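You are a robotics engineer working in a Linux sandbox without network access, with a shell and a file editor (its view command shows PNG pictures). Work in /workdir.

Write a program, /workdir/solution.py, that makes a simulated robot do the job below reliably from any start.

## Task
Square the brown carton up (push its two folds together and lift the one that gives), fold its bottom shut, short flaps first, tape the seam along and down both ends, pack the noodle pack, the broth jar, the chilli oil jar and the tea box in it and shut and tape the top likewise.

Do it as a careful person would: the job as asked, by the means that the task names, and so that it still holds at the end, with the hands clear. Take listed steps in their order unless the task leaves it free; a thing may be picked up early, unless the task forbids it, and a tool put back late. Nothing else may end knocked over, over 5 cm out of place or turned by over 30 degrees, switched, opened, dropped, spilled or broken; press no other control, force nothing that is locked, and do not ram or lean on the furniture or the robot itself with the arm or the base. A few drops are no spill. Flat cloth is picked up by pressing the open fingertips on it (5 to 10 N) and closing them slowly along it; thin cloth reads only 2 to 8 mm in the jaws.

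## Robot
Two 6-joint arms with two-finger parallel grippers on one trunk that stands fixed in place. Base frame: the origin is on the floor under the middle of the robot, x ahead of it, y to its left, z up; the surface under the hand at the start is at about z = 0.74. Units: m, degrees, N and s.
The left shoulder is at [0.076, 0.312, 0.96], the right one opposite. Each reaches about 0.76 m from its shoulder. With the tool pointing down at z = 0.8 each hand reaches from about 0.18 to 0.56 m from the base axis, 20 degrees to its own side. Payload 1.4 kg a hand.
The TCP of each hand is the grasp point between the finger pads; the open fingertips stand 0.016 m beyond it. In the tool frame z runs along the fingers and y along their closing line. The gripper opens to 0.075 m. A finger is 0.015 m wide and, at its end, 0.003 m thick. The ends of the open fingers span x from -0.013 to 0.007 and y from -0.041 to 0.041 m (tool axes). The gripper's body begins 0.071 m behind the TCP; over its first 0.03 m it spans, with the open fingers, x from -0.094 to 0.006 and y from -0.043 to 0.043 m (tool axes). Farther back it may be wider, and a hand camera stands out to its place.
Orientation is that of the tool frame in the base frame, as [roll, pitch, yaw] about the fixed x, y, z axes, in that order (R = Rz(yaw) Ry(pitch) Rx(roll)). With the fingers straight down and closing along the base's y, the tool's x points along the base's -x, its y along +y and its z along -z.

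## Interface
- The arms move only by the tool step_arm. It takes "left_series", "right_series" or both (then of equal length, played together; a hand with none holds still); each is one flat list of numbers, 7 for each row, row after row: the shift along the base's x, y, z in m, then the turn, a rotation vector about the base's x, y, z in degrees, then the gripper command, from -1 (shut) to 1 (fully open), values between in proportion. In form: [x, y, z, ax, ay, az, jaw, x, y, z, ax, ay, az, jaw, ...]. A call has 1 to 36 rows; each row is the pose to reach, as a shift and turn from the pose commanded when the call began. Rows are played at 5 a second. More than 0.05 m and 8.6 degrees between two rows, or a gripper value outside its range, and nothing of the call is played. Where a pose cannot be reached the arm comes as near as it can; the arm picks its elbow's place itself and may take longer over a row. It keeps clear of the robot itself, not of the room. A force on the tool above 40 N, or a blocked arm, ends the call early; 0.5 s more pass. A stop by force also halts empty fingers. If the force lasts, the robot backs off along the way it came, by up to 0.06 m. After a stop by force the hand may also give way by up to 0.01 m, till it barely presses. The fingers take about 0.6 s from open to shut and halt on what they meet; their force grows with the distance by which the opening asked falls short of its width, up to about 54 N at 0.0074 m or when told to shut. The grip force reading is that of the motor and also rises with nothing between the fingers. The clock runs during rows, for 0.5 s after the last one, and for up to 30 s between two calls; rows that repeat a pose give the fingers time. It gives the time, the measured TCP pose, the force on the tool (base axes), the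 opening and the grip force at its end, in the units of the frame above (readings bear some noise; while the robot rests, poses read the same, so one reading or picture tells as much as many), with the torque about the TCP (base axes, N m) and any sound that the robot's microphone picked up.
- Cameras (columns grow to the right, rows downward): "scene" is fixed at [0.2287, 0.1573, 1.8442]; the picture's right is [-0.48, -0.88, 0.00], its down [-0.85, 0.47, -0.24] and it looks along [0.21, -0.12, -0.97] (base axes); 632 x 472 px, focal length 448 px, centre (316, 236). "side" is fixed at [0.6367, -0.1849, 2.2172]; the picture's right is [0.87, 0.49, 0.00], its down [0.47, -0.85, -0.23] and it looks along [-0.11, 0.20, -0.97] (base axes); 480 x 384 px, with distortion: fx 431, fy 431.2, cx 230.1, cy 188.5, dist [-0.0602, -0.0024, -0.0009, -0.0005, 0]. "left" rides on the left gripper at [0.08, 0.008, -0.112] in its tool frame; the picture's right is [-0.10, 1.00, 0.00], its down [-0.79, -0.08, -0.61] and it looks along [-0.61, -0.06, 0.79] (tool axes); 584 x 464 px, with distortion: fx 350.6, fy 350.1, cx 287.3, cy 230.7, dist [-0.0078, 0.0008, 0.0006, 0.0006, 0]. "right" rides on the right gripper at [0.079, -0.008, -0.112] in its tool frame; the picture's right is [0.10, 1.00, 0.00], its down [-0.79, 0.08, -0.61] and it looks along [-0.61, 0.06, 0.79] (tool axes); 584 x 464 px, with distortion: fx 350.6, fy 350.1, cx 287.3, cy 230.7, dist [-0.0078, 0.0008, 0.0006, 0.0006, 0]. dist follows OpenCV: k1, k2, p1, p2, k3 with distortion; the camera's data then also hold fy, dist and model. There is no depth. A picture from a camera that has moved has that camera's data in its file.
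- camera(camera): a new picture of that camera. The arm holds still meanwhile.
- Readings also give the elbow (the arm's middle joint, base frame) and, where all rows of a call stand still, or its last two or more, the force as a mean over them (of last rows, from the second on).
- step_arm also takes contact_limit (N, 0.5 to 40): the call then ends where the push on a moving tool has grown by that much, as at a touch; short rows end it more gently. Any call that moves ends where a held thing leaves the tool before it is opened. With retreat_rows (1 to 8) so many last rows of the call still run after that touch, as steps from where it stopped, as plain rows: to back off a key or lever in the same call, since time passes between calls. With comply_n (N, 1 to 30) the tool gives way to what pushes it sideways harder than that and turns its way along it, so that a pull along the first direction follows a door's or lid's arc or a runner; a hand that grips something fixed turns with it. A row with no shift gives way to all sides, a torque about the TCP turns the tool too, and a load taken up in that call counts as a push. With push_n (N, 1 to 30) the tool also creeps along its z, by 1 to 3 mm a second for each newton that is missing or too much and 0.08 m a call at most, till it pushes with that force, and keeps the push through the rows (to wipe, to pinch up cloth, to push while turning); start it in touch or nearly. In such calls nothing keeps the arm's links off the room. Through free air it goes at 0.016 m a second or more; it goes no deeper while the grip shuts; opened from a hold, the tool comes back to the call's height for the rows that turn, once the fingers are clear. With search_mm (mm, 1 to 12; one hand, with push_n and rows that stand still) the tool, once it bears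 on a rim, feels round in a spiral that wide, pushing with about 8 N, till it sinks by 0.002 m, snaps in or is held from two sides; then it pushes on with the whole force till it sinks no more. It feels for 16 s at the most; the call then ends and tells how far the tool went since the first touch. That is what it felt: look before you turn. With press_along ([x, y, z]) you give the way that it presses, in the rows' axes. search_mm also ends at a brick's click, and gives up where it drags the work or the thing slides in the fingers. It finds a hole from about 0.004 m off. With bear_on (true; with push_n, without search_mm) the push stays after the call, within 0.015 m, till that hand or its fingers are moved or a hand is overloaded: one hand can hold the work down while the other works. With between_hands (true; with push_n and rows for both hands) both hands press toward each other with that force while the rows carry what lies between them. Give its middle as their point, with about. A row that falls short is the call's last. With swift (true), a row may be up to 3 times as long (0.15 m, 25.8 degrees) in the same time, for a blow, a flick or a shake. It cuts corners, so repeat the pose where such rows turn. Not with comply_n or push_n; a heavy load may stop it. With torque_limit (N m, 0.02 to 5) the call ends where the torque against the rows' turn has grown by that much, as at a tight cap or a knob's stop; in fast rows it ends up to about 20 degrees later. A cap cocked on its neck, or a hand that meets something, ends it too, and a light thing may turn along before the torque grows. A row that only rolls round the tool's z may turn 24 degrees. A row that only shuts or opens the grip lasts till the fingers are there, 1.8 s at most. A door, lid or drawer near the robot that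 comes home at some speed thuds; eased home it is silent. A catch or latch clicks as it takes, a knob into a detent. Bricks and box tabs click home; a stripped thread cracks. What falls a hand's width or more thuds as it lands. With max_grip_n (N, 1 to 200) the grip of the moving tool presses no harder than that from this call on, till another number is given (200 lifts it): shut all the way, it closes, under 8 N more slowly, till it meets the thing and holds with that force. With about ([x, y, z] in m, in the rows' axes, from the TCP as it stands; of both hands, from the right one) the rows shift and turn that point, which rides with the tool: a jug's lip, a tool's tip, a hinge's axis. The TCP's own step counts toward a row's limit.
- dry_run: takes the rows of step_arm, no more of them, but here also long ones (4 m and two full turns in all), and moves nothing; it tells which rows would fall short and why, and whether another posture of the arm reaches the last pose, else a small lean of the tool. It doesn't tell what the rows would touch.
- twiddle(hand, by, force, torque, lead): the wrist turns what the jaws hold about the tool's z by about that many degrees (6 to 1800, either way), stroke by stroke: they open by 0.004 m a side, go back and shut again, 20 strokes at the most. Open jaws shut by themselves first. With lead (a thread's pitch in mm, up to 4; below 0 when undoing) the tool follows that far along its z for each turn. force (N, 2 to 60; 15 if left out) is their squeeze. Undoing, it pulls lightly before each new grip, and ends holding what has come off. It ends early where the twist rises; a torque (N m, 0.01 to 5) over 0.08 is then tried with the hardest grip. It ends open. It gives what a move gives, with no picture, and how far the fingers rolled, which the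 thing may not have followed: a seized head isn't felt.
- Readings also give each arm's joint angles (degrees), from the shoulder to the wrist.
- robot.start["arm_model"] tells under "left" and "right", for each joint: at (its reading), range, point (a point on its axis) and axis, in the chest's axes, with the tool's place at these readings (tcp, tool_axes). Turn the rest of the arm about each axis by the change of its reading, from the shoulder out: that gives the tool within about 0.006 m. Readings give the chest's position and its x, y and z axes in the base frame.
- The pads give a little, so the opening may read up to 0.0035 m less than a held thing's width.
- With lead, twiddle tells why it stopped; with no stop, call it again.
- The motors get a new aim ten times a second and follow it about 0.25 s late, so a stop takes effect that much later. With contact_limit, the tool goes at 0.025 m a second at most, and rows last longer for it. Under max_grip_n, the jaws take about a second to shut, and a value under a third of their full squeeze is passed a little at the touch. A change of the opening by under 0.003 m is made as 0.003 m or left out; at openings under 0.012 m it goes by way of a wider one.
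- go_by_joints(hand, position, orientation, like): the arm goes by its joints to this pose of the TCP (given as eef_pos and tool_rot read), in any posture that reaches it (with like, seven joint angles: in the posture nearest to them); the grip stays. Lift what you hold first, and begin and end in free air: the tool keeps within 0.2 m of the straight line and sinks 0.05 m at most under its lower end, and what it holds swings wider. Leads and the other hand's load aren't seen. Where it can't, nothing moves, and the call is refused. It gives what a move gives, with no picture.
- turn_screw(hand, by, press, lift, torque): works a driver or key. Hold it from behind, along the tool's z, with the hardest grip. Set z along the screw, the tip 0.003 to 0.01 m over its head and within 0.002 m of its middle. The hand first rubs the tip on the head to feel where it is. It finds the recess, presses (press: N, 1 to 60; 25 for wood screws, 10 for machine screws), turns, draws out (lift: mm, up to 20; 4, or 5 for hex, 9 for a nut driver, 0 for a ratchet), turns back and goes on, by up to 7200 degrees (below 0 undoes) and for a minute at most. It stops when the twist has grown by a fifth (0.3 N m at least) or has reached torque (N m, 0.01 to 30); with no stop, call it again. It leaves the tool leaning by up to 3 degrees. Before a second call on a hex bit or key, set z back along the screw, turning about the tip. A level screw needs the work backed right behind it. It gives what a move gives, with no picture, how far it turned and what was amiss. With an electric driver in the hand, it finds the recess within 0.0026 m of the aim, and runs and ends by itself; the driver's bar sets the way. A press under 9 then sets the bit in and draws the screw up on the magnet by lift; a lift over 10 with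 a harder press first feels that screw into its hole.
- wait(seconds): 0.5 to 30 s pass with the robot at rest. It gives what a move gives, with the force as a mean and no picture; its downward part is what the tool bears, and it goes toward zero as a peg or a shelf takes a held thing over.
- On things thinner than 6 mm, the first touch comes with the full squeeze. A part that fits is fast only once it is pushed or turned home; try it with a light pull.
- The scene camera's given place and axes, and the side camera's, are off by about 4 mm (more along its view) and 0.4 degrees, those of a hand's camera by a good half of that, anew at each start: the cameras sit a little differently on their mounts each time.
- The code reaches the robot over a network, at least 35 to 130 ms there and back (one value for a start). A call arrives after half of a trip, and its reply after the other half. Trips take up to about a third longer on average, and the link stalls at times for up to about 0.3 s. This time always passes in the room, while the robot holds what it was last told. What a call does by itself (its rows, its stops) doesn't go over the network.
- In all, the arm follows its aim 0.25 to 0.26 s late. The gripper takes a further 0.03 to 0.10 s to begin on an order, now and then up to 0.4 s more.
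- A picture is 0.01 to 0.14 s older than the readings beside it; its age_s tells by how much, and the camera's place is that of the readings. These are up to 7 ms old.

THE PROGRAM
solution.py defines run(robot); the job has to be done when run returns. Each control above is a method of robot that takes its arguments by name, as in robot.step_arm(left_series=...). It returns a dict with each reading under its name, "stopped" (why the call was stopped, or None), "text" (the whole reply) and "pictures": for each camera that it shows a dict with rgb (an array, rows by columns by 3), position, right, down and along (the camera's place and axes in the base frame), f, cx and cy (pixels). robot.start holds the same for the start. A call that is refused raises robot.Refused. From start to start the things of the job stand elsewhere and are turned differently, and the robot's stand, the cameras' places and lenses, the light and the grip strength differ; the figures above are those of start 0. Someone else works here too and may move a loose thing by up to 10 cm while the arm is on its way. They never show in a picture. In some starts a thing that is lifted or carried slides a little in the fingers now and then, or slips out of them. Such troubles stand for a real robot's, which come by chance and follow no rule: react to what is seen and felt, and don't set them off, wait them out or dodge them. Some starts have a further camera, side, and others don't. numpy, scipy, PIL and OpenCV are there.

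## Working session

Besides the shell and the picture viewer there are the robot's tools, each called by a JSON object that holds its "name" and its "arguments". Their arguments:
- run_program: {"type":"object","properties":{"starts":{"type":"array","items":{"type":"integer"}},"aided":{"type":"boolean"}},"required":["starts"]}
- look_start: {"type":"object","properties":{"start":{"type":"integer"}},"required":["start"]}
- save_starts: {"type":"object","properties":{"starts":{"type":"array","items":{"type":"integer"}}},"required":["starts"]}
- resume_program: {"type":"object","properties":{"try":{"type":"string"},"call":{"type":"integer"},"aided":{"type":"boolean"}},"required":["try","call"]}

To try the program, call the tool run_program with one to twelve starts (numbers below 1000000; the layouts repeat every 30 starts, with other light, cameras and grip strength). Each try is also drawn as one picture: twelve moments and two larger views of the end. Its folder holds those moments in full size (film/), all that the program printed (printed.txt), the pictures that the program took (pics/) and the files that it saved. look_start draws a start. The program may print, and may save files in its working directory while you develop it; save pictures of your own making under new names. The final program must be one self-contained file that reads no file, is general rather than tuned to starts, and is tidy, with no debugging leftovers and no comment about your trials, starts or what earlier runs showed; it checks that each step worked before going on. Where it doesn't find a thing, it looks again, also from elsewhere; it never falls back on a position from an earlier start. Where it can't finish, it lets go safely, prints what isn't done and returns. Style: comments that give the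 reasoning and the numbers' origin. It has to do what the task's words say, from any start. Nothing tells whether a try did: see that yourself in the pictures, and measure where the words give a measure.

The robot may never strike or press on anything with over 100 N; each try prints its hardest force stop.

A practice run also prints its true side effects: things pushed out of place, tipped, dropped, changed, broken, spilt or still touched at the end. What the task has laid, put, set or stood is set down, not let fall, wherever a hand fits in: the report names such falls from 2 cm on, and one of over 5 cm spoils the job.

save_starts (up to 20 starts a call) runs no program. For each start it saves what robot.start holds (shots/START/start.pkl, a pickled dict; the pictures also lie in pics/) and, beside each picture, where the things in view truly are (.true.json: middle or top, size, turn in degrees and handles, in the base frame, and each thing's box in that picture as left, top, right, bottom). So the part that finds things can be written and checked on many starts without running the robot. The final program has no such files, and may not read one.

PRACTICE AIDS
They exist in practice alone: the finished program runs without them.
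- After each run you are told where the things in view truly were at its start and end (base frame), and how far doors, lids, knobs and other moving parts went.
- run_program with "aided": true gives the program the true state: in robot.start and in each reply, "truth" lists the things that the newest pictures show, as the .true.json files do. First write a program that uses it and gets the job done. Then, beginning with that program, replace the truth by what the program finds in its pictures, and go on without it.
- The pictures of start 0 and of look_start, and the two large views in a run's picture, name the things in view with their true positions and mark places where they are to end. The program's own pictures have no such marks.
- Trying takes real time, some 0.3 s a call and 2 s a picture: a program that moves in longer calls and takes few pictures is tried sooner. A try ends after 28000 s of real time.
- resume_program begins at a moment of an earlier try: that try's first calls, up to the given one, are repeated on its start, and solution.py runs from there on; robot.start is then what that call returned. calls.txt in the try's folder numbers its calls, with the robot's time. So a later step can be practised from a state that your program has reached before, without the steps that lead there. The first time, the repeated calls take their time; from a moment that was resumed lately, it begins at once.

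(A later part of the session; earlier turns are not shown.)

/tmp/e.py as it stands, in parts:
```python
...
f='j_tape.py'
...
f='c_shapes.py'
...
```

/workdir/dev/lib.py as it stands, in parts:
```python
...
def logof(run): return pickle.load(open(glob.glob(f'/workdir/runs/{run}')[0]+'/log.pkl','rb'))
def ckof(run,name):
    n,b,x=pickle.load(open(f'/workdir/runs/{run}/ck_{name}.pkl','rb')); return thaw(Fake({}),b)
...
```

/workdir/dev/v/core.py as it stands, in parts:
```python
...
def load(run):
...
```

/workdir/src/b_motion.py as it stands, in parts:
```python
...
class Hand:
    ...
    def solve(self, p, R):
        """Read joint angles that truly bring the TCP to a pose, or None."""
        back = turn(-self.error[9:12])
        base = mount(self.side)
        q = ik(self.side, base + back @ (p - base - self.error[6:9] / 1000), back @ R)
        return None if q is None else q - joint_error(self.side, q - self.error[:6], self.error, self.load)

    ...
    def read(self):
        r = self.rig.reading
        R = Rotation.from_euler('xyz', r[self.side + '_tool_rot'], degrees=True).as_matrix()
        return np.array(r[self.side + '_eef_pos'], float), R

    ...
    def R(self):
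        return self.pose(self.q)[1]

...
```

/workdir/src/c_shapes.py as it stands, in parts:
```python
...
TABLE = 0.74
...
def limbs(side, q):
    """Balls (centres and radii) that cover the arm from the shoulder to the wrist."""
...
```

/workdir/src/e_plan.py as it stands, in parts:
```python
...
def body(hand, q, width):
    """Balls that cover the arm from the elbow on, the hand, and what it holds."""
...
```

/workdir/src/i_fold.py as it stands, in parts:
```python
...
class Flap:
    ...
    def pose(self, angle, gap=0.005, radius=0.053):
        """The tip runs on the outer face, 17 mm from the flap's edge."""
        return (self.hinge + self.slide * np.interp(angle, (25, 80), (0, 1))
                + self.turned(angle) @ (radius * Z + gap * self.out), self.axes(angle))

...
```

```bash
cd /workdir; sed -n 1,40p src/a_geom.py; cat src/f_scene.py
```

```text
import contextlib
import copy
import functools
import itertools
import re

import cv2
import numpy as np
from scipy.optimize import least_squares
from scipy.spatial import ConvexHull
from scipy.spatial.distance import cdist
from scipy.spatial.transform import Rotation

# ---------------------------------------------------------------- geometry

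X, Y, Z = np.eye(3)
SIDE = {'left': 1.0, 'right': -1.0}


def vec(*a):
    return np.array(a, float)


def norm(v):
    return float(np.linalg.norm(v))


def unit(v):
    return np.asarray(v, float) / norm(v)


def cross(a, b):
    return np.array([a[1] * b[2] - a[2] * b[1], a[2] * b[0] - a[0] * b[2], a[0] * b[1] - a[1] * b[0]])


def level(p, z=0.0):
    """The point above or below p at height z."""
    return vec(p[0], p[1], z)


# ---------------------------------------------------------------- the scene


class Scene:
    """The things on the table, the cameras that find them, and the arms' ways between them."""

    def __init__(self, robot):
        self.rig = Rig(robot)
        self.hands = self.left, self.right = self.rig.hands
        self.cameras = {name: Camera(name, picture, getattr(self.rig, name, None))
                        for name, picture in robot.start['pictures'].items()}
        self.fixed = [c for c in self.cameras.values() if not c.hand]
        self.carton, self.gun = Carton(), tape_gun()
        self.goods = [packet('noodle pack', (0.115, 0.05, 0.042), 'cream', 180, 0.8),
                      jar('broth jar', 0.052, 0.066, 'brown', 'gold', 1.2),
                      jar('chilli oil jar', 0.044, 0.058, 'red', 'black', 0.9),
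                      packet('tea box', (0.048, 0.048, 0.06), 'green', 90, 0.5)]
        self.known = []             # the things whose place is known
        self.sides = [-0.55, 0.55]  # no wall is nearer than the robot's stand needs
        self.rng = np.random.default_rng(0)

    def parts(self, *but):
        return [p for t in self.known if t not in but and t.grip is None for p in t.parts()]

    def other(self, hand):
        return self.right if hand is self.left else self.left

    def room(self, hand, *but, alone=False, back=0.66):
        return Room(hand, self.parts(*but), None if alone else self.other(hand), self.sides, back)

    def note(self, thing, state):
        """Take in where a thing was found. The table reaches on beyond it."""
        thing.state = state
        self.known += [] if thing in self.known else [thing]
        y = np.vstack(thing.parts())[:, 1]
        self.sides = [min(self.sides[0], y.min() - 0.07), max(self.sides[1], y.max() + 0.07)]

    # ---- travelling

    def travel(self, goals, jaw=None, but=(), **options):
        """Swing hands through free air to joint angles, together if they keep to their sides."""
        def stops(hand, route):
            widths = [] if jaw is None else [To(jaw=jaw, time=0.2)]
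            # The arm cuts corners, so it halts at each.
            return widths + [s for q in route for s in (To(q=q, speed=0.16 if hand.held else 0.22, spin=60), To(q=q, time=0.2))]

        def plan(hand, alone=False):
            width = max(hand.width, 0 if jaw is None else (jaw + 1) * 0.0375)
            return self.room(hand, *but, alone=alone, **options).route(hand.q, goals[hand], width)

        def inmost(hand, route):
            swept = [q for a, b in zip([hand.q] + route, route) for q in np.linspace(a, b, 5)]
            return min((hand.sign * p[:, 1] - r).min() for p, r in (body(hand, q, hand.width) for q in swept))
        for _ in range(len(goals) + 2):
            routes = {h: plan(h, True) for h in goals} if len(goals) == 2 else {}
            if not routes or None in routes.values() or sum(inmost(h, r) for h, r in routes.items()) < 0.05:
                routes = next(({h: r} for h, r in ((h, plan(h)) for h in goals) if r), None)
            if not routes:
                raise Stuck(f'there is no clear way for the {next(iter(goals)).side} arm')
            starts = {h: h.q for h in routes}
            done = self.rig.go({h: stops(h, r) for h, r in routes.items()})
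            if any(h.held and not h.holds for h in routes):
                raise Slipped
            if done:
                goals = {h: q for h, q in goals.items() if h not in routes}
            elif self.rig.reading['stopped']:
                self.rig.go({h: [To(q=h.q + (q - h.q) * min(1, 0.04 / (stride(q, h.q) + 1e-6)))] for h, q in starts.items()})
            if not goals:
                return
        raise Stuck('something is in the way of an arm')

    def reach(self, poses, **options):
        """Bring hands' working points to poses through free air."""
        self.travel({h: h.joints(*pose) for h, pose in poses.items()}, **options)
        self.rig.settle(*poses)

    def rest(self, *hands, **options):
        self.travel({h: resting(h) for h in hands or self.hands}, **options)

    # ---- looking

    def shoot(self, camera, thing=None):
        picture = self.rig.robot.camera(camera=camera.name)['pictures'][camera.name]
        view = View(camera, self.hands, camera.joints(picture) if camera.hand else None)
        view.hide(self.parts())
        view.develop(picture['rgb'])
        view.hide(self.parts(thing))
        return view

    def glance(self, thing, count=2):
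        """Pictures from the cameras that should show the most of a thing's outline."""
        shares = {}
        for camera in self.cameras.values():
            view = View(camera, self.hands)
            view.hide(self.parts(thing))
            shares[camera] = view.worth(thing)
        best = sorted(shares, key=shares.get, reverse=True)[:count]
        return [self.shoot(c, thing) for c in best if c is best[0] or shares[c] > 0.3 * shares[best[0]]]

    def peek(self, hand, target, thing, distances, merit=None):
        """A picture of a place from a hand's camera that is brought there, or None."""
        options = viewpoints(self.room(hand), target, distances, 60 if merit else 12, self.rng)
        camera = self.cameras[hand.side]
        for q in sorted(options, key=lambda q: stride(q, hand.q) - (merit(View(camera, self.hands, q)) if merit else 0))[:4]:
            try:
                self.travel({hand: q})
            except Stuck:
                continue
            return self.shoot(camera, thing)
        return None

    def sight(self, rows, share):
        """Colours and their names at rows of points on or in the carton, for the rows that show from above.

        If no camera shows a share of them, the hands make way, and then one of them goes and looks.
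        """
        solids, middle = [Solid(part) for part in self.carton.parts()], rows.mean((0, 1))

        def seen(view):
            return np.array([unit(view.eye - middle)[2] > 0.85 and all(map(view.shows, row))
                             and not any(s.hides(row, view.eye).any() for s in solids) for row in rows])

        def merit(view):
            return 9 * seen(view).mean() + unit(view.eye - middle)[2]
        for again in (False, True):
            if again:
                self.rest()
            best = max((View(camera, self.hands) for camera in self.cameras.values()), key=merit)
            if seen(best).mean() >= share:
                view = self.shoot(best.camera, self.carton)
                break
        else:
            view = self.peek(self.left, middle, self.carton, (0.28, 0.42), merit)
            self.rest(self.left)
            if not view or not seen(view).any():
                raise Stuck('no camera shows the carton from above')
        columns, lines = np.moveaxis(np.round(view.pixels(rows[seen(view)])).astype(int), -1, 0)
        note('sight', view.camera.name, seen(view).mean())
        return cv2.blur(view.colour, (3, 3))[lines, columns], view.names[lines, columns]

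    def follow(self, thing, views, spread):
        """The best fit at a thing's last place or within the 10 cm that someone may move it."""
        fit = Fit(thing, views, thing.state, spread)
        if fit.good and fit.support > 0.8:
            return fit
        yaws = thing.yaw + np.arange(-45, 46, 7.5) if thing.period else [0]
        score, state = search(thing, views, thing.state, 0.13, yaws)
        moved = Fit(thing, views, state, spread)
        return moved if score > 0.2 and moved.good and (moved.count > fit.count or not fit.good) else fit

    def discover(self, thing, views):
        """The best fit of a thing anywhere on the table, or None."""
        best, merit = None, 0.15
        for view in views:
            view.hide(self.parts(thing))
        for place in blobs(thing, views, 5):
            state = np.r_[1000 * place, 0 if thing.state is None else thing.state[2:]]
            centre = thing.pose(state)[0]
            near = sorted((v for v in views if v.shows(centre)), key=lambda v: -v.worth(thing, state))[:3]
            if not near:
                continue
            _, state = search(thing, near, state, 0.02 + 0.4 * thing.size[0], np.arange(0, thing.period or 1, 15))
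            score, state = search(thing, near, state, 0.03, state[2] + np.arange(-10, 11, 5) * bool(thing.period))
            if score > merit:
                fit = Fit(thing, near, state, thing.spread)
                if fit.good and score * fit.support > merit:
                    best, merit = fit, score * fit.support
        return best

    def locate(self, thing, spread=None, free=()):
        """See where a thing is now; if need be, the free hands go and look. Gives the fit."""
        spread = thing.spread if spread is None else spread
        views = self.glance(thing)
        for attempt in range(6):
            fit = self.follow(thing, views, spread)
            # A small part of its outline may be taken for the wrong edges.
            if fit.good and (not free or attempt > 1 or sum(v.outline(thing, fit.state)[2] for v in views) > 0.55):
                thing.state = fit.state
                return fit
            if not free or attempt == 5:
                break
            if attempt == 0:
                self.rest(*free)
                views = self.glance(thing)
                continue
            hand = sorted(free, key=lambda h: -h.sign * thing.centre[1])[(attempt - 1) // 2 % len(free)]
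            view = self.peek(hand, thing.centre, thing, (0.26 + thing.size[0] / 2, 0.45), lambda v: v.outline(thing)[2])
            self.rest(hand)
            views = ([view] if view else []) + [self.shoot(c, thing) for c in self.fixed]
        raise Lost(f'the {thing.name} is not to be seen')

    def find(self, things, views, free):
        """Look for things all over the table: in given views, then with the free hands' cameras."""
        places = [vec(x, y, TABLE) for x, y in ((0.5, -0.38), (0.5, 0.33), (0.48, 0), (0.68, -0.2),
                                                (0.68, 0.2), (0.33, -0.3), (0.33, 0.3), (0.55, -0.5))]
        self.known = [t for t in self.known if t not in things]
        for looks in range(12):
            glimpsed = []
            for thing in things:
                fit = thing not in self.known and self.discover(thing, views)
                # A small part of an outline fits other headings too, so it is worth a closer look.
                if fit and (fit.seen > 0.5 or looks > 3 or thing is self.carton):
                    self.note(thing, fit.state)
                elif fit:
                    glimpsed.append(thing.pose(fit.state)[0])
            missing = [t.name for t in things if t not in self.known]
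            if not missing:
                return
            if not places:
                break
            place = min(glimpsed or places, key=lambda p: sum(v.shows(p) for v in views))
            places = [p for p in places if p is not place]
            view = self.peek(max(free, key=lambda h: h.sign * place[1]), place, None, (0.35, 0.5))
            views = views + [self.shoot(c) for c in self.fixed[:1]] + ([view] if view else [])
        raise Stuck('not found: ' + ', '.join(missing))

    def fit_held(self, hand, cameras, spread):
        """The state of a held thing as some cameras see it; None if they are unsure."""
        carried, hand.held = Carried(hand), None            # or the views would leave it out
        fit = Fit(carried, [self.shoot(c) for c in cameras], np.zeros(6), spread, sag=0)
        hand.held = carried.thing
        note('gauge', fit.state, round(fit.support, 2), fit.count, fit.doubt)
        return fit.state if fit.good else None

    def gauge(self, hand):
        """How far a thing seems to be from its known grip, to the hand's own camera."""
        return self.fit_held(hand, [self.cameras[hand.side]], vec(3, 1.5, 6, 0, 0, 0))

    def misplacement(self, hand):
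        """How far a held thing is from where it is thought to be; under a load the arms err by up to 1 cm."""
        state = self.fit_held(hand, self.fixed, vec(0, 0, 0, 8, 8, 4))
        return np.zeros(3) if state is None else state[3:] / 1000

    def regauge(self, hand):
        """Whether a thing has slipped since it was gripped; against that look, the camera's errors cancel."""
        before, now = hand.held.gauged, self.gauge(hand)
        if before is None or now is None or abs(now[2] - before[2]) < 1.5:
            return False
        hand.held.grip = Carried(hand).grip(now - before)
        return True

    def review(self):
        """See whether someone has moved any of the loose things that are in view."""
        views = [self.shoot(c) for c in self.fixed]
        for thing in (t for t in self.known if t is not self.carton):
            for view in views:
                view.hide(self.parts(thing))
            if max(view.outline(thing)[2] for view in views) > 0.6:
                fit = self.follow(thing, views, thing.spread)
                if fit.good and norm(fit.state[:2] - thing.state[:2]) > 10:
                    thing.state = fit.state

    def survey(self):
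        """Find the flat carton, calibrate arms and cameras on it, then find the other things."""
        carton = self.carton
        self.rest(jaw=1)
        for _ in range(3):
            views = [self.shoot(c) for c in self.fixed]
            self.find([carton], views, self.hands)
            self.orient(views)
            for thing in [self.gun] + self.goods:       # known things are left out of its outline
                fit = thing not in self.known and self.discover(thing, views)
                if fit:
                    self.note(thing, fit.state)
            for view in views:
                view.hide(self.parts(carton))
            before = Fit(carton, views, carton.state, carton.spread)
            for hand in self.hands:
                views += self.circle(hand)
            after = self.follow(carton, [self.shoot(c, carton) for c in self.fixed], carton.spread)
            if before.good and norm(after.state[:3] - before.state[:3]) > 4:
                continue                                # someone moved it meanwhile
            shares = calibrate(carton, views)
            if np.median(shares) > 0.6:
                self.orient(views)
                self.find([self.gun] + self.goods, views + [self.shoot(c) for c in self.fixed], self.hands)
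                return
        raise Stuck('the cameras do not agree on where the carton is')

    def circle(self, hand, count=8):
        """Pictures of the carton from arm postures that differ as much as they can."""
        options = np.array(viewpoints(self.room(hand), self.carton.centre, (0.3, 0.5), 150, self.rng))
        chosen, views = [hand.q], []
        for _ in range(count):
            apart = cdist(options / options.std(0), np.array(chosen) / options.std(0)).min(1)
            chosen.append(options[apart.argmax()])
        chosen = chosen[1:]
        while chosen:
            q = chosen.pop(int(np.argmin([stride(q, hand.q) for q in chosen])))
            try:
                self.travel({hand: q})
            except Stuck:
                continue
            views.append(self.shoot(self.cameras[hand.side], self.carton))
        self.rest(hand)
        return views

    def orient(self, views):
        """The flat carton's outline fits either way round; the dark slots between its flaps tell."""
        def darkness(state):
            p, R = self.carton.pose(state)
            # The upper layer is a short wall and then a long one; its slots lie between them.
            slots = block(((SHORT - LONG) / 2,), np.r_[-0.105:-0.05:12j, 0.05:0.105:12j], (CARD,))
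            depths = []
            for view in views:
                at = view.pixels(p + (slots[:, None] + np.linspace(-0.016, 0.016, 17)[:, None] * X) @ R.T)
                columns, rows = np.moveaxis(np.round(at[view.inside(at).all(1)]).astype(int), -1, 0)
                light = view.colour[rows, columns, 2][(view.hidden[rows, columns] == 0).all(1)]
                depths += list(np.median(light, 1) - light.min(1))
            return np.mean(depths) if depths else 0
        self.carton.state = max((self.carton.state + np.r_[0, 0, a, np.zeros(9)] for a in (0, 180)), key=darkness)
        self.carton.state[2] = wrap(self.carton.yaw + 90) - 90
```

```bash
cd /workdir; cat src/e_plan.py; cat dev/lib.py | head -60; cat dev/t18.py | head -30
```

```text
# ---------------------------------------------------------------- keeping clear


class Solid:
    """A convex obstacle."""

    def __init__(self, corners):
        self.planes = np.unique(np.round(ConvexHull(corners).equations, 6), axis=0)
        self.low, self.high = corners.min(0), corners.max(0)

    def gap(self, points, radii):
        return float((self.heights(points).max(1) - radii).min())

    def heights(self, points):
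        return points @ self.planes[:, :3].T + self.planes[:, 3]

    def hides(self, points, eye):
        """For each point, whether the line from it to an eye passes through the solid."""
        here, there = self.heights(points), self.heights(eye)
        cuts = here / (here - there + 1e-12)
        return np.where(here > there, cuts, 0).max(-1).clip(0) < np.where(here < there, cuts, 1).min(-1)


# The robot's own stand, pole and shoulders, which it refuses to come near.
STAND = [Solid(part) for part in (block((-0.3, 0.17), (-0.45, 0.45), (0.6, 0.865)), drum(-0.04, 0, (0.8, 2), 0.09),
                                  drum(0.06, 0.3, (0.8, 1.02), 0.13), drum(0.06, -0.3, (0.8, 1.02), 0.13))]
HAND_DOTS = {}


def body(hand, q, width):
    """Balls that cover the arm from the elbow on, the hand, and what it holds."""
    step = int(round(width / 0.005))
    if step not in HAND_DOTS:
        HAND_DOTS[step] = dots(gripper(step * 0.005), 0.02)
    points = HAND_DOTS[step]
    if hand.held:
        points = np.vstack([points, placed([hand.held.dots], *hand.held.grip)[0]])
    p, R = hand.pose(q)
    centres, radii = limbs(hand.side, q + hand.error[:6])
    return np.vstack([centres[6:], p + points @ R.T]), np.r_[radii[6:], np.zeros(len(points))]


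class Room:
    """What one arm has to keep clear of."""

    # From things and from the other arm; and from the table enough to pass over a packet or a
    # jar, in case someone has moved one.
    MARGIN = vec(0.02, 0.05, 0.085)

    def __init__(self, hand, parts, other, sides, back):
        # Beyond the things stands the leaflet, leaning back, and there may be walls at the sides.
        bounds = [np.vstack([block((back, 1.5), (-1, 1), (TABLE,)), block((back + 0.12, 1.5), (-1, 1), (1.04,))]),
                  block((-1, 2), (-2, sides[0] + 0.015), (0, 2)), block((-1, 2), (sides[1] - 0.015, 2), (0, 2))]
        self.hand, self.solids = hand, STAND + [Solid(p) for p in bounds + parts]
        self.margin = np.r_[np.full(len(self.solids), self.MARGIN[0]), self.MARGIN[1],
                            0.03 if hand.held else self.MARGIN[2]]                  # a load goes low
        self.other = None if other is None else body(other, other.q, other.width)

    def all_gaps(self, q, width):
        """Clearances from each solid, from the other arm and from the table, up to 0.1 m."""
        points, radii = body(self.hand, q, width)
        low, high = points.min(0) - 0.1, points.max(0) + 0.1
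        things = [s.gap(points, radii) if (s.low < high).all() and (s.high > low).all() else 0.1 for s in self.solids]
        arm = 0.1
        if self.other and abs(np.median(self.other[0][:, 1]) - np.median(points[:, 1])) < 0.6:
            arm = (cdist(points[::2], self.other[0][::2]) - radii[::2, None] - self.other[1][::2]).min()
        return np.minimum(np.r_[things, arm, (points[:, 2] - radii).min() - TABLE], 0.1)

    def gaps(self, q, width):
        """Clearances from the nearest solid, from the other arm and from the table."""
        gaps = self.all_gaps(q, width)
        return np.r_[gaps[:-2].min(), gaps[-2:]]

    def route(self, start, goal, width):
        """The shortest clear route by way of poses near the straight one, else by scattered ones, or None."""
        hand, ends = self.hand, [(q, self.all_gaps(q, width)) for q in (start, goal)]

        @functools.cache
        def clear(a, b, care):
            """Whether a swing keeps a share of the margins; near the ends, as much as these have."""
            steps = np.linspace(a, b, int(stride(vec(*a), vec(*b)) / 0.025) + 2)[:0:-1]
            for q in (q for first in range(4) for q in steps[first::4]):
                need = np.minimum.reduce([care * self.margin] + [gaps + 0.1 * care * stride(q, end) for end, gaps in ends])
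                if (self.all_gaps(q, width) < need - 0.004).any():
                    return False
            return True

        def ways_out(q):
            p, R = hand.pose(q)
            side = hand.sign * Y
            shifts = [0.06 * Z, 0.13 * Z, 0.22 * Z, -0.07 * R[:, 2], 0.1 * (Z - R[:, 2]), 0.08 * (Z + side),
                      0.08 * (Z - side), 0.1 * Z - 0.18 * side, 0.08 * (Z - X), 0.16 * Z + 0.1 * (side - X)]
            found = [hand.solve(p + shift, R) for shift in shifts]
            # Where the tool cannot keep its direction, the shoulder alone lifts it.
            found += [q - vec(0, 15, 0, 0, 0, 0), q - vec(0, 25, 10, 0, 0, 0)]
            return [[]] + [[w] for w in found if slack(w) > 3]

        def shortest(middles, care):
            routes = [[start] + a + b + c + [goal] for a, b, c in itertools.product(outs, middles, ins)]
            routes.sort(key=lambda r: sum(stride(a, b) + 0.03 for a, b in zip(r, r[1:])))
            return next((r[1:] for r in routes if all(clear(tuple(a), tuple(b), care) for a, b in zip(r, r[1:]))), None)

        def scattered():
            tried = (start + goal) / 2 + np.random.default_rng(0).normal(size=(600, 6)) * (20 + abs(goal - start) / 4)
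            return [[q] for q in tried if slack(q) > 3 and (self.all_gaps(q, width) > self.margin).all()][:60]
        outs, near, ins = ways_out(start), ways_out((start + goal) / 2) + [[resting(hand)]], ways_out(goal)
        return shortest(near, 1) or shortest(near, 0.5) or shortest(scattered(), 0.5)


def stride(a, b):
    """About how far the hand goes between two sets of joint angles (each with its lever in m)."""
    return norm(np.radians(b - a) * vec(0.4, 0.4, 0.35, 0.25, 0.18, 0.12))


def resting(hand):
    """Joint angles with the hand raised and aside, out of the cameras' way."""
    return ik(hand.side, vec(0.3, 0.39 * hand.sign, 1.03), Rz(20 * hand.sign) @ Ry(-10) @ DOWN)


def viewpoints(room, target, distances, count, rng):
    """Joint angles, clear of everything, from which the hand's camera sees a point from above."""
    hand, found = room.hand, []
    # The fingers leave the view free from 4 to 37 degrees off their own direction.
    sight = tool(vec(-sind(22), 0, cosd(22)), X)
    for _ in range(60 * count):
        ray = unit(np.r_[rng.normal(size=2) * 0.6, -1])
        R = tool(ray, rng.normal(size=3)) @ sight.T
        q = hand.solve(target - rng.uniform(*distances) * ray - R @ vec(0.08, 0, -0.112), R)
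        if ray[2] < -0.6 and slack(q) > 8 and (room.gaps(q, hand.width) >= Room.MARGIN + 0.01).all():
            found.append(q)
            if len(found) == count:
                break
    return found


import glob,pickle,json,sys,time
for _f in sorted(glob.glob('/workdir/src/[a-z]_*.py')): exec(compile(open(_f).read(),_f,'exec'))
np.set_printoptions(precision=3, suppress=True, linewidth=200)
class Fake:
    def __init__(s,start): s.start=start
def shot(s):
    d=pickle.load(open(f'/workdir/shots/{s}/start.pkl','rb')); T={}
    for f in glob.glob(f'/workdir/shots/{s}/pics/*.true.json'):
        for t in json.load(open(f))['things']: T[t['name']]=t
    return d,T
def draw(v,rgb,things=(),k=1,reach=.004):
    im=cv2.resize((255*(rgb[:,:,::-1]/255.)**.7).astype(np.uint8),None,fx=k,fy=k,interpolation=cv2.INTER_CUBIC); h=cv2.resize(v.hidden,None,fx=k,fy=k,interpolation=0)>0; im[h]=im[h]*.7+(70,0,0)
    for t in things:
        for p in v.outline(t)[1]: cv2.circle(im,tuple(np.round((p+.5)*k-.5).astype(int).tolist()),1,(0,255,0),-1)
        for p in v.match(t,t.state,reach)[1]: im[int((p[1]+.5)*k),int((p[0]+.5)*k)]=(0,0,255)
    return im
def sheet(ims,c,name='m'):
    H=max(i.shape[0] for i in ims);W=max(i.shape[1] for i in ims)
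    ims=[np.pad(i,((0,H-i.shape[0]),(0,W-i.shape[1]),(0,0))) for i in ims]
    while len(ims)%c: ims.append(ims[0]*0)
    cv2.imwrite(f'/workdir/dev/img/{name}.png',np.vstack([np.hstack(ims[i:i+c]) for i in range(0,len(ims),c)]))
_d=open('/workdir/src/dev.py').read(); exec(_d[_d.index('def freeze'):_d.index('def checkpoint')])
def logof(run): return pickle.load(open(glob.glob(f'/workdir/runs/{run}')[0]+'/log.pkl','rb'))
def ckof(run,name):
    n,b,x=pickle.load(open(f'/workdir/runs/{run}/ck_{name}.pkl','rb')); return thaw(Fake({}),b)
def replay(run,n,cal=None):
    """scene as it was when picture n was taken, the view, the rgb and the truth"""
    e=[e for k,name,a,e in logof(run) if k==n][0]; f=glob.glob(f'/workdir/runs/{run}/c{n:04d}_*.jpg')[0]; name=f.split('_')[-1][:-4]
    sc=thaw(Fake({}),e['scene']); rgb=cv2.imread(f)[:,:,::-1]
    if cal:
        for k,c in sc.cameras.items(): c.error[:]=cal.cameras[k].error; c.white=cal.cameras[k].white
    c=sc.cameras[name]; v=View(c,sc.hands,c.joints(e['cam']) if c.hand else None).develop(rgb)
    return sc,v,rgb,{t['name']:t for t in e.get('truth',[])}
def pics(run): return [k for k,name,a,e in logof(run) if name=='camera']
def crop(v,im,t,r,K,size=230):
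    r=int(v.scale(t.centre)*r); c=v.pixels(t.centre).astype(int)
    return cv2.resize(np.pad(im,((r*K,r*K),(r*K,r*K),(0,0)))[c[1]*K:(c[1]+2*r)*K,c[0]*K:(c[0]+2*r)*K],(size,size),interpolation=cv2.INTER_AREA)
exec(open('/workdir/dev/lib.py').read())
L=logof('084_start9'); e=[e for k,name,a,e in L if name=='camera'][-1]
sc=thaw(Fake({}),e['scene']); g=sc.gun; r=sc.right; sc.known=[g]
old=grasps(g)
neg=[Grasp(HANDLE - 0.025 * X, tool(Ry(-tilt) @ -Z, side * X), 0.022) for tilt,side in ((-10,-1),(-10,1),(-18,-1),(-25,1))]
neg2=[Grasp(HANDLE - 0.04 * X, tool(Ry(-tilt) @ -Z, side * X), 0.022) for tilt in (-28,) for side in (-1,)]
for x,y in ((.4,-.45),(.45,-.4),(.52,-.34),(.56,-.3),(.6,-.25),(.62,-.4),(.66,-.2),(.7,-.35)):
    o=''
    for yaw in range(-180,180,15):
        g.state=np.r_[x*1e3,y*1e3,yaw]; room=sc.room(r,g,back=beyond(g)); P=g.pose()
        rolled=[(P[0],P[1]@Rx(a)) for a in (-15,15)]
        f=lambda G,ps:any(ease(room,p,x) for x in G for p in ps)
        o+='o' if f(old,[P]) else 'n' if f(neg,[P]) else 'N' if f(neg2,[P]) else 'r' if f(old+neg,rolled) else '.'
    print(x,y,o)
```

```bash
cd /workdir; cat > dev/t19.py <<'E'
exec(open('/workdir/dev/lib.py').read())
# low parts of the arms over whole runs: extents per step
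import collections
for run in sys.argv[1:]:
    L=logof(run); sc=ckof(run,'survey')
    cks=sorted((pickle.load(open(f,'rb'))[0],f.split('ck_')[1][:-4]) for f in glob.glob(f'/workdir/runs/{run}/ck_*.pkl'))
    ext=collections.defaultdict(list)
    for k,name,a,e in L:
        if name!='step_arm': continue
        st=next((c for n,c in cks if k<=n),'end')
        for h in sc.hands:
            q=np.array(e[h.side+'_joint angles']); q=np.delete(q,2)
            try: q2=h.solve(*[None,None])
            except Exception: pass
            h.held=None
            p,r=body(h,q if not hasattr(h,'fromread') else h.fromread(q),e[h.side+'_width'])
            low=p[:,2]-r<TABLE+.07
            if low.any():
                i=np.argmax(np.where(low,h.sign*p[:,1]+r,-1)); ext[st,h.side].append((h.sign*p[i,1]+r[i],p[i,0],p[i,2]-r[i],k))
    print(run)
    for (st,s),v in ext.items():
        if st in('square','stood','shorts','longs','upright','tshorts','tlongs'): print('  ',st,s,np.round(max(v),3))
E
grep -n "joint angles" src/b_motion.py; grep -n "def limbs" -A14 src/a_geom.py; python3 dev/t19.py 085_start1 085_start0
```

```text
47:        """Read joint angles that truly bring the TCP to a pose, or None."""
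63:        return np.delete(self.rig.reading[self.side + '_joint angles'], 2) if q is None else q
187:    """A stop on a path: a pose, or joint angles to swing to; what is left out stays as it was."""
265:                orientation=list(self.reading[hand.side + '_tool_rot']), like=list(self.reading[hand.side + '_joint angles']))
085_start1
   square left [  0.384   0.446   0.81  130.   ]
   square right [  0.336   0.482   0.807 130.   ]
   upright right [  0.493   0.499   0.807 315.   ]
   upright left [  0.378   0.376   0.774 350.   ]
085_start0
   square left [ 0.332  0.47   0.806 90.   ]
   square right [ 0.334  0.498  0.807 90.   ]
   upright right [  0.541   0.392   0.81  293.   ]
   upright left [  0.377   0.38    0.802 324.   ]
   tlongs left [  0.326   0.32    0.807 574.   ]
   tlongs right [  0.345   0.533   0.81  638.   ]
```

```bash
cd /workdir; grep -n "def tape_gun" -A16 src/c_shapes.py; cat src/b_motion.py
```

```text
153:def tape_gun():
154-    """The gun as it lies on its side plate: x toward its nose, the roller on the -y side."""
155-    shape = [(drum(0.038, 0.009, (-0.024, 0.024), 0.106), 'orange'),
156-             (drum(0.038, 0.009, (0.024, 0.026), 0.075), 'red'),
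157-             (block((-0.153, -0.025), (-0.0284, -0.0064), (-0.018, 0.018)), 'red'),
158-             (drum(0.141, -0.05, (-0.026, 0.026), 0.022), None),
159-             (block((0.07, 0.145), (-0.055, 0.0), (-0.029, 0.024)), None),
160-             (block((-0.055, 0.145), (-0.05, 0.03), (-0.029, -0.026)), None)]
161-    return Thing('tape gun', shape, (0.307, 0.125, 0.058), 360, 4.3)
162-
163-
164-LONG, SHORT, FLAP, CARD = 0.22, 0.14, 0.07, 0.004
165-HINGE = (0.0455, 0.0415)            # of a long and a short flap, from the middle of the walls
166-HALF = (0.072, 0.112)               # of a long and a short wall, from the middle of the carton
167-SHEAR, BOTTOM, TOP = 3, 4, 8        # where the carton's state has its walls' angle and its flaps
168-# The tube's axis points from its bottom to its top; lying, that is its frame's y.
169-POSTURE = {'lying': np.eye(3), 'bottom up': Rx(-90), 'upright': Rx(90)}

# ---------------------------------------------------------------- moving


class Stuck(Exception):
    """A step cannot be done."""


class Lost(Stuck):
    """A thing is not where, or not as, it should be."""


class Slipped(Stuck):
    """A hand has lost what it held."""


class Hand:
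    """One arm: where it is meant to be, and what is commanded to get it there.

    Joint angles are kept as the robot reads them, places as they truly are. The command leads
    the wanted angles by the friction's lag and by the bend that the wanted push needs, so a path
    is given as places and forces of a working point of the tool.
    """

    def __init__(self, rig, side):
        self.rig, self.side, self.sign = rig, side, SIDE[side]
        self.error = np.zeros(len(ARM_SPREAD))
        self.jaw = opening(self.width)
        self.point = TIP
        self.load = (0.0, TCP)      # the weight held, and where in the tool's axes it hangs
        self.held = None
        self.adopt()

    def adopt(self):
        """Take the measured pose as the commanded one, as the robot does after a stop."""
        self.cmd, self.q = self.read, self.measured
        self.lead, self.sag, self.push = np.zeros(6), np.zeros(6), np.zeros(3)

    def droop(self, q):
        """Degrees by which the load bends the joints."""
        return np.degrees(self.load[0] * jacobian(self.side, q, self.load[1])[2] / SPRING)

    def pose(self, q):
        return true_pose(self.side, q, self.error, self.load)

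    def solve(self, p, R):
        """Read joint angles that truly bring the TCP to a pose, or None."""
        back = turn(-self.error[9:12])
        base = mount(self.side)
        q = ik(self.side, base + back @ (p - base - self.error[6:9] / 1000), back @ R)
        return None if q is None else q - joint_error(self.side, q - self.error[:6], self.error, self.load)

    @property
    def read(self):
        r = self.rig.reading
        R = Rotation.from_euler('xyz', r[self.side + '_tool_rot'], degrees=True).as_matrix()
        return np.array(r[self.side + '_eef_pos'], float), R

    @property
    def measured(self):
        """Joint angles from the pose's reading, which is finer than their own."""
        q = ik(self.side, *self.read)
        return np.delete(self.rig.reading[self.side + '_joint angles'], 2) if q is None else q

    @property
    def tcp(self):
        return self.pose(self.measured)

    @property
    def at(self):
        """Measured place of the working point."""
        p, R = self.tcp
        return p + R @ self.point

    @property
    def aim(self):
        """Wanted place of the working point."""
        p, R = self.pose(self.q)
        return p + R @ self.point

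    @property
    def R(self):
        return self.pose(self.q)[1]

    @property
    def width(self):
        return self.rig.reading[self.side + '_width']

    @property
    def holds(self):
        """Whether the jaws, told to shut, are kept apart by something."""
        return self.width > 0.012

    @property
    def give(self):
        """How far the working point gives way to a force, as a matrix in m/N."""
        J = jacobian(self.side, self.measured, self.point)
        return J / SPRING @ J.T

    @property
    def force(self):
        """What the working point pushes with, from how far it lags behind its command."""
        q = self.measured
        bend = np.radians(ik(self.side, *self.cmd) - q - self.lead - self.droop(q))
        return np.linalg.solve(self.give, jacobian(self.side, q, self.point) @ bend)

    def joints(self, p, R):
        """Joint angles that bring the working point to p; at the edge of reach the tool leans."""
        q = self.solve(p - R @ self.point, R)
        if q is not None and (LIMITS[0] <= q).all() and (q <= LIMITS[1]).all():
            return q

        def miss(q):
            there, axes = self.pose(q)
            return np.r_[5000 * (there + axes @ self.point - p), turn_of(axes @ R.T)]
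        first = np.clip(self.q if q is None else q, LIMITS[0] + 0.1, LIMITS[1] - 0.1)
        fit = least_squares(miss, first, bounds=LIMITS, xtol=1e-5)
        if norm(fit.fun) > 40:
            raise Stuck(f'the {self.side} arm does not reach {np.round(p, 3)}')
        return fit.x

    def path(self, *stops):
        """A function of time giving (joints, push, jaw) along the stops, and its duration."""
        legs, q, p, R, push, jaw = [], self.q, self.aim, self.R, self.push, self.jaw
        for s in stops:
            if s.q is None:
                p1, R1 = p if s.p is None else s.p, R if s.R is None else s.R
                swing = None
            else:
                p1, R1 = self.pose(s.q)
                p1 = p1 + R1 @ self.point
                swing = (self.joints(p, R) if q is None else q, s.q)
            push1 = push if s.push is None else np.asarray(s.push, float)
            jaw = jaw if s.jaw is None else s.jaw
            rv = turn_of(R1 @ R.T)
            time = s.time or max(0.2, norm(p1 - p) / s.speed, norm(rv) / s.spin,
                                 norm(push1 - push) / 15)
            legs.append((time, p, p1, R, rv, push, push1, jaw, swing))
            q, p, R, push = s.q, p1, R1, push1

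        def sample(t):
            for leg in legs:
                if t <= leg[0] + 1e-6 or leg is legs[-1]:
                    break
                t -= leg[0]
            time, p0, p1, R0, rv, f0, f1, jaw, swing = leg
            k = min(1.0, t / time)
            if swing:
                q = swing[0] + k * (swing[1] - swing[0])
            else:
                q = self.joints(p0 + k * (p1 - p0), turn(k * rv) @ R0)
            return q, f0 + k * (f1 - f0), jaw
        return sample, sum(leg[0] for leg in legs)

    def command(self, q, push, lead, sag):
        J = jacobian(self.side, q, self.point)
        bend = J.T @ push / SPRING
        # With the tool 0.1 m behind its command at a light push, the robot takes the arm for blocked.
        most = max(0.088, 0.006 * norm(push))
        bend = np.degrees(bend) * most / max(most, norm(J @ bend))
        q = np.clip(q + bend + lead + sag, RANGE[:, 0] + 0.7, RANGE[:, 1] - 0.7)
        return fk(self.side, q)

    def rows(self, samples):
        """States (joints, push, jaw, lead, sag, commanded pose) for the samples of a path."""
        out, last, lead = [], self.q, self.lead
        missing = self.sag - self.droop(self.q)         # a new load is taken up over a few rows
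        for q, push, jaw in samples:
            lead = np.clip(lead + 4 * (q - last), -np.maximum(STICK, -lead), np.maximum(STICK, lead))
            missing = missing * max(0.0, 1 - 3 / (abs(missing).sum() + 1e-9))
            sag = self.droop(q) + missing
            out.append((q, push, jaw, lead, sag, self.command(q, push, lead, sag)))
            last = q
        return out

    def bridge(self, row):
        """Rows that lead from where a stop has left the arm to a row of its path."""
        self.cmd = p, R = self.read
        shift, twist = row[-1][0] - p, turn_of(row[-1][1] @ R.T)
        return [(*row[:-1], (p + k * shift, turn(k * twist) @ R)) for k in np.linspace(0, 1, 7)[1:-1]]

    def go(self, *stops, **how):
        return self.rig.go({self: stops}, **how)


class To:
    """A stop on a path: a pose, or joint angles to swing to; what is left out stays as it was."""

    def __init__(self, p=None, R=None, push=None, jaw=None, speed=0.15, spin=35, time=None, q=None):
        self.p, self.R, self.push, self.jaw, self.q = p, R, push, jaw, q
        self.speed, self.spin, self.time = speed, spin, time


def opening(width):
    """The jaw command for an opening in m."""
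    return float(np.clip(width / 0.0375 - 1, -1, 1))


class Rig:
    """The robot with its two hands."""

    def __init__(self, robot):
        self.robot, self.reading = robot, robot.start
        self.hands = self.left, self.right = Hand(self, 'left'), Hand(self, 'right')
        self.heard = ''             # the replies to the last path, which name its sounds

    def go(self, paths, rest=0.2, **options):
        """Play the hands' paths together; False if the robot stopped them."""
        plans = {h: h.path(*stops) for h, stops in paths.items()}
        duration = max(t for _, t in plans.values())
        count = int(np.ceil(duration * 5 - 1e-6))
        for _ in range(8):
            times = duration * np.arange(1, count + 1) / count
            rows = {h: h.rows([f(t) for t in times]) for h, (f, _) in plans.items()}
            excess = max(self.longest_step(h, r) for h, r in rows.items())
            if excess <= 1:
                break
            count = int(np.ceil(count * min(excess * 1.05, 2)))
        else:
            raise Stuck('a path is too abrupt for the arm')
        still = int(round(rest * 5))
        return self.play({h: r + r[-1:] * still for h, r in rows.items()}, **options)

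    @staticmethod
    def longest_step(hand, rows):
        """The longest step between rows, as a share of what the robot takes (0.05 m, 8.6 degrees)."""
        poses = [hand.cmd] + [r[-1] for r in rows]
        return max(max(norm(b[0] - a[0]) / 0.048, norm(turn_of(b[1] @ a[1].T)) / 8.2)
                   for a, b in zip(poses, poses[1:]))

    def play(self, rows, **options):
        self.heard = ''
        while all(rows.values()):
            # A call's turns count from its start, so it must not turn by half a circle or more.
            count = min(36, *map(len, rows.values()))
            while any(norm(turn_of(row[-1][1] @ h.cmd[1].T)) > 150 for h, r in rows.items() for row in r[:count]):
                count -= 1
            series = {}
            for h, r in rows.items():
                p0, R0 = h.cmd
                series[h.side + '_series'] = [float(x) for _, _, jaw, _, _, (p, R) in r[:count]
                                              for x in (*(p - p0), *turn_of(R @ R0.T), jaw)]
                h.q, h.push, h.jaw, h.lead, h.sag, h.cmd = r[count - 1]
            self.reading = self.robot.step_arm(**series, **options)
            self.heard += self.reading['text']
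            stop = self.reading['stopped'] or ''
            false_alarm = any(f'({h.side} hand): the held thing left' in stop and not h.held for h in rows)
            if false_alarm:
                # The robot takes card that was between open fingers for a load: go on from there.
                count = min(count, int(re.search(r'row (\d+)', stop)[1])) - 1
                rows = {h: r[:count] + h.bridge(r[count]) + r[count:] for h, r in rows.items()}
            elif stop or 'out of reach' in self.reading['text']:
                for h in rows:
                    h.adopt() if stop else self.retake(h)
                return False
            rows = {h: r[count:] for h, r in rows.items()}
        return True

    def retake(self, hand):
        """After a row fell short the commanded pose is not known, so the measured one is ordered."""
        hand.adopt()
        with contextlib.suppress(self.robot.Refused):
            self.reading = self.robot.go_by_joints(
                hand=hand.side, position=list(self.reading[hand.side + '_eef_pos']),
                orientation=list(self.reading[hand.side + '_tool_rot']), like=list(self.reading[hand.side + '_joint angles']))

    def settle(self, *hands, within=0.002, tries=3):
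        """In free air: nudge each joint that friction left short until the point is in place."""
        for _ in range(tries):
            rows = {}
            for h in hands:
                if norm(h.at - h.aim) > within:
                    miss = h.q - h.measured
                    same_way = miss * h.lead > 0
                    lead = np.where(same_way, h.lead + miss, np.sign(miss) * STICK * 0.9)
                    lead = np.clip(np.where(abs(miss) > 0.12, lead, h.lead), -3, 3)
                    rows[h] = [(h.q, h.push, h.jaw, now, h.sag, h.command(h.q, h.push, now, h.sag))
                               for now in ((h.lead + lead) / 2, lead, lead)]
            if not rows or not self.play(rows):
                return

    def insist(self):
        """Both hands slide something: they push on sideways until their points are in place."""
        for _ in range(3):
            misses = np.array([level(h.aim - h.at) for h in self.hands])
            # How far apart they are is up to the thing.
            between = unit(level(self.left.at - self.right.at))
            misses -= np.outer((0.5, -0.5), (misses[0] - misses[1]) @ between * between)
            if np.linalg.norm(misses, axis=1).max() < 0.005:
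                return
            # Sideways the arms give by 7 mm a newton.
            self.go({h: [To(push=h.push + miss / 0.007, time=0.4)] for h, miss in zip(self.hands, misses)}, rest=0.4)

    def wait(self, seconds):
        self.reading = self.robot.wait(seconds=seconds)
```

```bash
cd /workdir; grep -n "def limbs" -A16 src/*.py | cut -d- -f3- | head -30; cat > dev/t20.py <<'E'
exec(open('/workdir/dev/lib.py').read())
for run in sys.argv[1:]:
    L=logof(run); sc=ckof(run,'survey')
    n0=pickle.load(open(f'/workdir/runs/{run}/ck_taped.pkl','rb'))[0]; n1=pickle.load(open(f'/workdir/runs/{run}/ck_upright.pkl','rb'))[0]
    G=np.array([(x,y,z) for x in np.arange(.25,.52,.01) for y in np.arange(.33,.44,.005) for z in (TABLE+.062,)])
    for h in sc.hands:
        hit=np.zeros(len(G),bool)
        for k,name,a,e in L:
            if name!='step_arm' or not n1-32<k<=n1: continue
            q=np.delete(np.array(e[h.side+'_joint angles']),2); c,r=limbs(h.side,q+h.error[:6]); p,R=h.pose(q)
            if abs(R[2,2])>.3: continue
            pts,r=body(h,q,0)
            hit|=((cdist(G*[1,h.sign,1],pts)-np.maximum(r,.008))<0).any(1)
        print(run,h.side,{round(x,2):round(G[hit&(abs(G[:,0]-x)<1e-6),1].max(),3) for x in np.unique(G[hit,0])})
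E
python3 dev/t20.py 085_start1 085_start0 085_start6 085_start9 | sed 's/np.float64//g; s/[()]//g'
```

```text
src/c_shapes.py:58:def limbs(side, q):
    """Balls (centres and radii) that cover the arm from the shoulder to the wrist."""
    points, axes, _, R = links(side, q)
    _, shoulder, elbow, wrist, centre, _ = points
    fore = unit(wrist - elbow)
    rise = elbow + 0.06 * fore + 0.045 * cross(fore, axes[2])       # the forearm is cranked
    chain = [(shoulder, elbow, 6, 0.05), (elbow, rise, 2, 0.05), (rise, wrist, 7, 0.04),
             (wrist, centre, 2, 0.045), (centre - 0.05 * axes[4], centre + 0.05 * axes[4], 3, 0.04)]
    centres = np.vstack([np.linspace(a, b, n) for a, b, n, _ in chain])
    return centres, np.concatenate([np.full(n, r) for _, _, n, r in chain])


# ---------------------------------------------------------------- the things

# Colours against the grey table, as log(red/green), log(green/blue) and log brightness.
COLOUR = dict(table=(0, 0, -0.15), card=(0.24, 0.32, -0.3), cream=(0.12, 0.16, 0.2),
              gold=(0.2, 0.85, -0.2), brown=(0.45, 0.55, -0.9), red=(1.0, 0.1, -0.8),
085_start1 left {0.3: 0.33, 0.31: 0.36, 0.32: 0.36, 0.33: 0.36, 0.34: 0.37, 0.35: 0.37, 0.36: 0.37, 0.37: 0.375, 0.38: 0.375, 0.39: 0.37, 0.4: 0.37, 0.41: 0.375, 0.42: 0.375, 0.43: 0.37, 0.44: 0.37, 0.45: 0.365, 0.46: 0.35, 0.47: 0.355, 0.48: 0.35}
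085_start1 right {0.3: 0.33, 0.31: 0.365, 0.32: 0.37, 0.33: 0.37, 0.34: 0.37, 0.35: 0.37, 0.36: 0.37, 0.37: 0.37, 0.38: 0.375, 0.39: 0.38, 0.4: 0.38, 0.41: 0.38, 0.42: 0.375, 0.43: 0.37, 0.44: 0.37, 0.45: 0.365, 0.46: 0.36, 0.47: 0.355, 0.48: 0.35}
085_start0 left {0.29: 0.33, 0.3: 0.33, 0.31: 0.33, 0.32: 0.365, 0.33: 0.365, 0.34: 0.365, 0.35: 0.365, 0.36: 0.365, 0.37: 0.365, 0.38: 0.37, 0.39: 0.37, 0.4: 0.37, 0.41: 0.37, 0.42: 0.37, 0.43: 0.365, 0.44: 0.36, 0.45: 0.355}
085_start0 right {0.29: 0.33, 0.3: 0.33, 0.31: 0.335, 0.32: 0.365, 0.33: 0.365, 0.34: 0.365, 0.35: 0.365, 0.36: 0.365, 0.37: 0.365, 0.38: 0.37, 0.39: 0.37, 0.4: 0.37, 0.41: 0.37, 0.42: 0.37, 0.43: 0.365, 0.44: 0.36, 0.45: 0.355, 0.46: 0.34, 0.47: 0.34}
085_start6 left {0.32: 0.365, 0.33: 0.365, 0.34: 0.365, 0.35: 0.365, 0.36: 0.365, 0.37: 0.365, 0.38: 0.365, 0.39: 0.37, 0.4: 0.37, 0.41: 0.37, 0.42: 0.37, 0.43: 0.37, 0.44: 0.37, 0.45: 0.37, 0.46: 0.36, 0.47: 0.35}
085_start6 right {0.26: 0.33, 0.27: 0.33, 0.28: 0.335, 0.29: 0.35, 0.3: 0.36, 0.31: 0.365, 0.32: 0.365, 0.33: 0.365, 0.34: 0.365, 0.35: 0.37, 0.36: 0.37, 0.37: 0.37, 0.38: 0.37, 0.39: 0.37, 0.4: 0.37, 0.41: 0.365, 0.42: 0.36, 0.43: 0.355, 0.44: 0.35, 0.45: 0.345}
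085_start9 left {0.3: 0.33, 0.31: 0.33, 0.32: 0.365, 0.33: 0.37, 0.34: 0.365, 0.35: 0.37, 0.36: 0.37, 0.37: 0.37, 0.38: 0.375, 0.39: 0.375, 0.4: 0.375, 0.41: 0.375, 0.42: 0.37, 0.43: 0.37, 0.44: 0.365, 0.45: 0.365, 0.46: 0.355, 0.47: 0.345, 0.48: 0.345, 0.49: 0.335}
085_start9 right {0.27: 0.33, 0.28: 0.34, 0.29: 0.34, 0.3: 0.34, 0.31: 0.36, 0.32: 0.36, 0.33: 0.365, 0.34: 0.365, 0.35: 0.36, 0.36: 0.365, 0.37: 0.365, 0.38: 0.37, 0.39: 0.37, 0.4: 0.365, 0.41: 0.365, 0.42: 0.365, 0.43: 0.365, 0.44: 0.355, 0.45: 0.34, 0.46: 0.34}
```

```bash
cd /workdir; ls shots | wc -l; ls shots | tr '\n' ' '; grep -l "plan_aside" dev/*.py; f=$(grep -l "plan_aside" dev/*.py | tail -1); cat $f
```

```text
40
0 1 10 11 12 13 14 15 16 17 18 19 2 20 21 22 23 24 25 26 27 28 29 3 30 31 32 33 4 5 50 55 6 60 62 7 8 80 9 90 dev/t6.py
exec(open('/workdir/dev/lib.py').read())
# offline planning over the layouts
def setup(s):
    d,T=shot(s); sc=Scene(Fake(d)); V=[View(c,sc.hands).develop(d['pictures'][c.name]['rgb']) for c in sc.cameras.values()]
    i=T['brown carton inside']; u=Rz(i['yaw'])@X; sc.note(sc.carton,np.r_[1000*(np.array(i['top'])+.039*cross(Z,u)+.07*u)[:2],i['yaw'],sc.carton.state[3:]])
    for t in [sc.gun]+sc.goods:
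        tr=T.get(t.name,T.get('red tape gun') if t is sc.gun else None)
        if tr: sc.note(t,np.r_[1000*np.array(tr['centre'][:2]),tr['yaw']])
        else:
            f=sc.discover(t,V)
            if f: sc.note(t,f.state)
            else: print('no',t.name); t.state=vec(600,-450,0); sc.note(t,t.state) if t is sc.gun else 0
    for h in sc.hands: h.q=resting(h)
    return sc
if __name__=='__main__':
  for s in map(int,sys.argv[1:]):
    t0=time.time(); sc=setup(s); area=work_area(sc); o=f'{s:2d} sides {np.round(sc.sides,2)} gun {np.round(sc.gun.state)}'
    way=lambda t:any(a.gap(placed([t.dots],*t.pose())[0],0)<-.008 for a in area)
    for _ in range(6):
        things=[t for t in [sc.gun]+sorted(sc.goods,key=lambda t:t.centre[0]) if t in sc.known and way(t)]
        if not things: break
        for t in things:
            p=plan_aside(sc,t,area)
            if p: break
        else: o+=' STUCK '+str([(t.name,np.round(t.state)) for t in things]); break
        tilt=np.degrees(np.arccos(-p[1].pose[1][2,2])); t.put(p[2][0],heading(p[2][1][:,0])); o+=f' |{t.name[:2]} t{tilt:.0f} {t.state[0]:.0f},{t.state[1]:.0f}'+(f',{t.yaw:.0f}' if t is sc.gun else '')
    c=sc.carton; c.posture='upright'; c.state=np.r_[340,0,-90,90,90,90,90,90,0,0,0,0]
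    for t in sc.goods:
        if t not in sc.known: continue
        h=hand_for(sc,t)
        if not plan_pick(sc,h,t,packing_grasps(t)):
            p=plan_staging(sc,h,t,packing_grasps(t),vec(.33,.27*h.sign),[Solid(block((.2,.5),(-.19,.19),(.6,.9)))])
            o+=f' /{t.name[:2]} '+(f't{np.degrees(np.arccos(-p[1].pose[1][2,2])):.0f} {1000*p[2][0][0]:.0f},{1000*p[2][0][1]:.0f}' if p else f'NOPICK {np.round(t.state)}')
        sc.known.remove(t)
    print(o,f'{time.time()-t0:.0f}s',flush=True)
```

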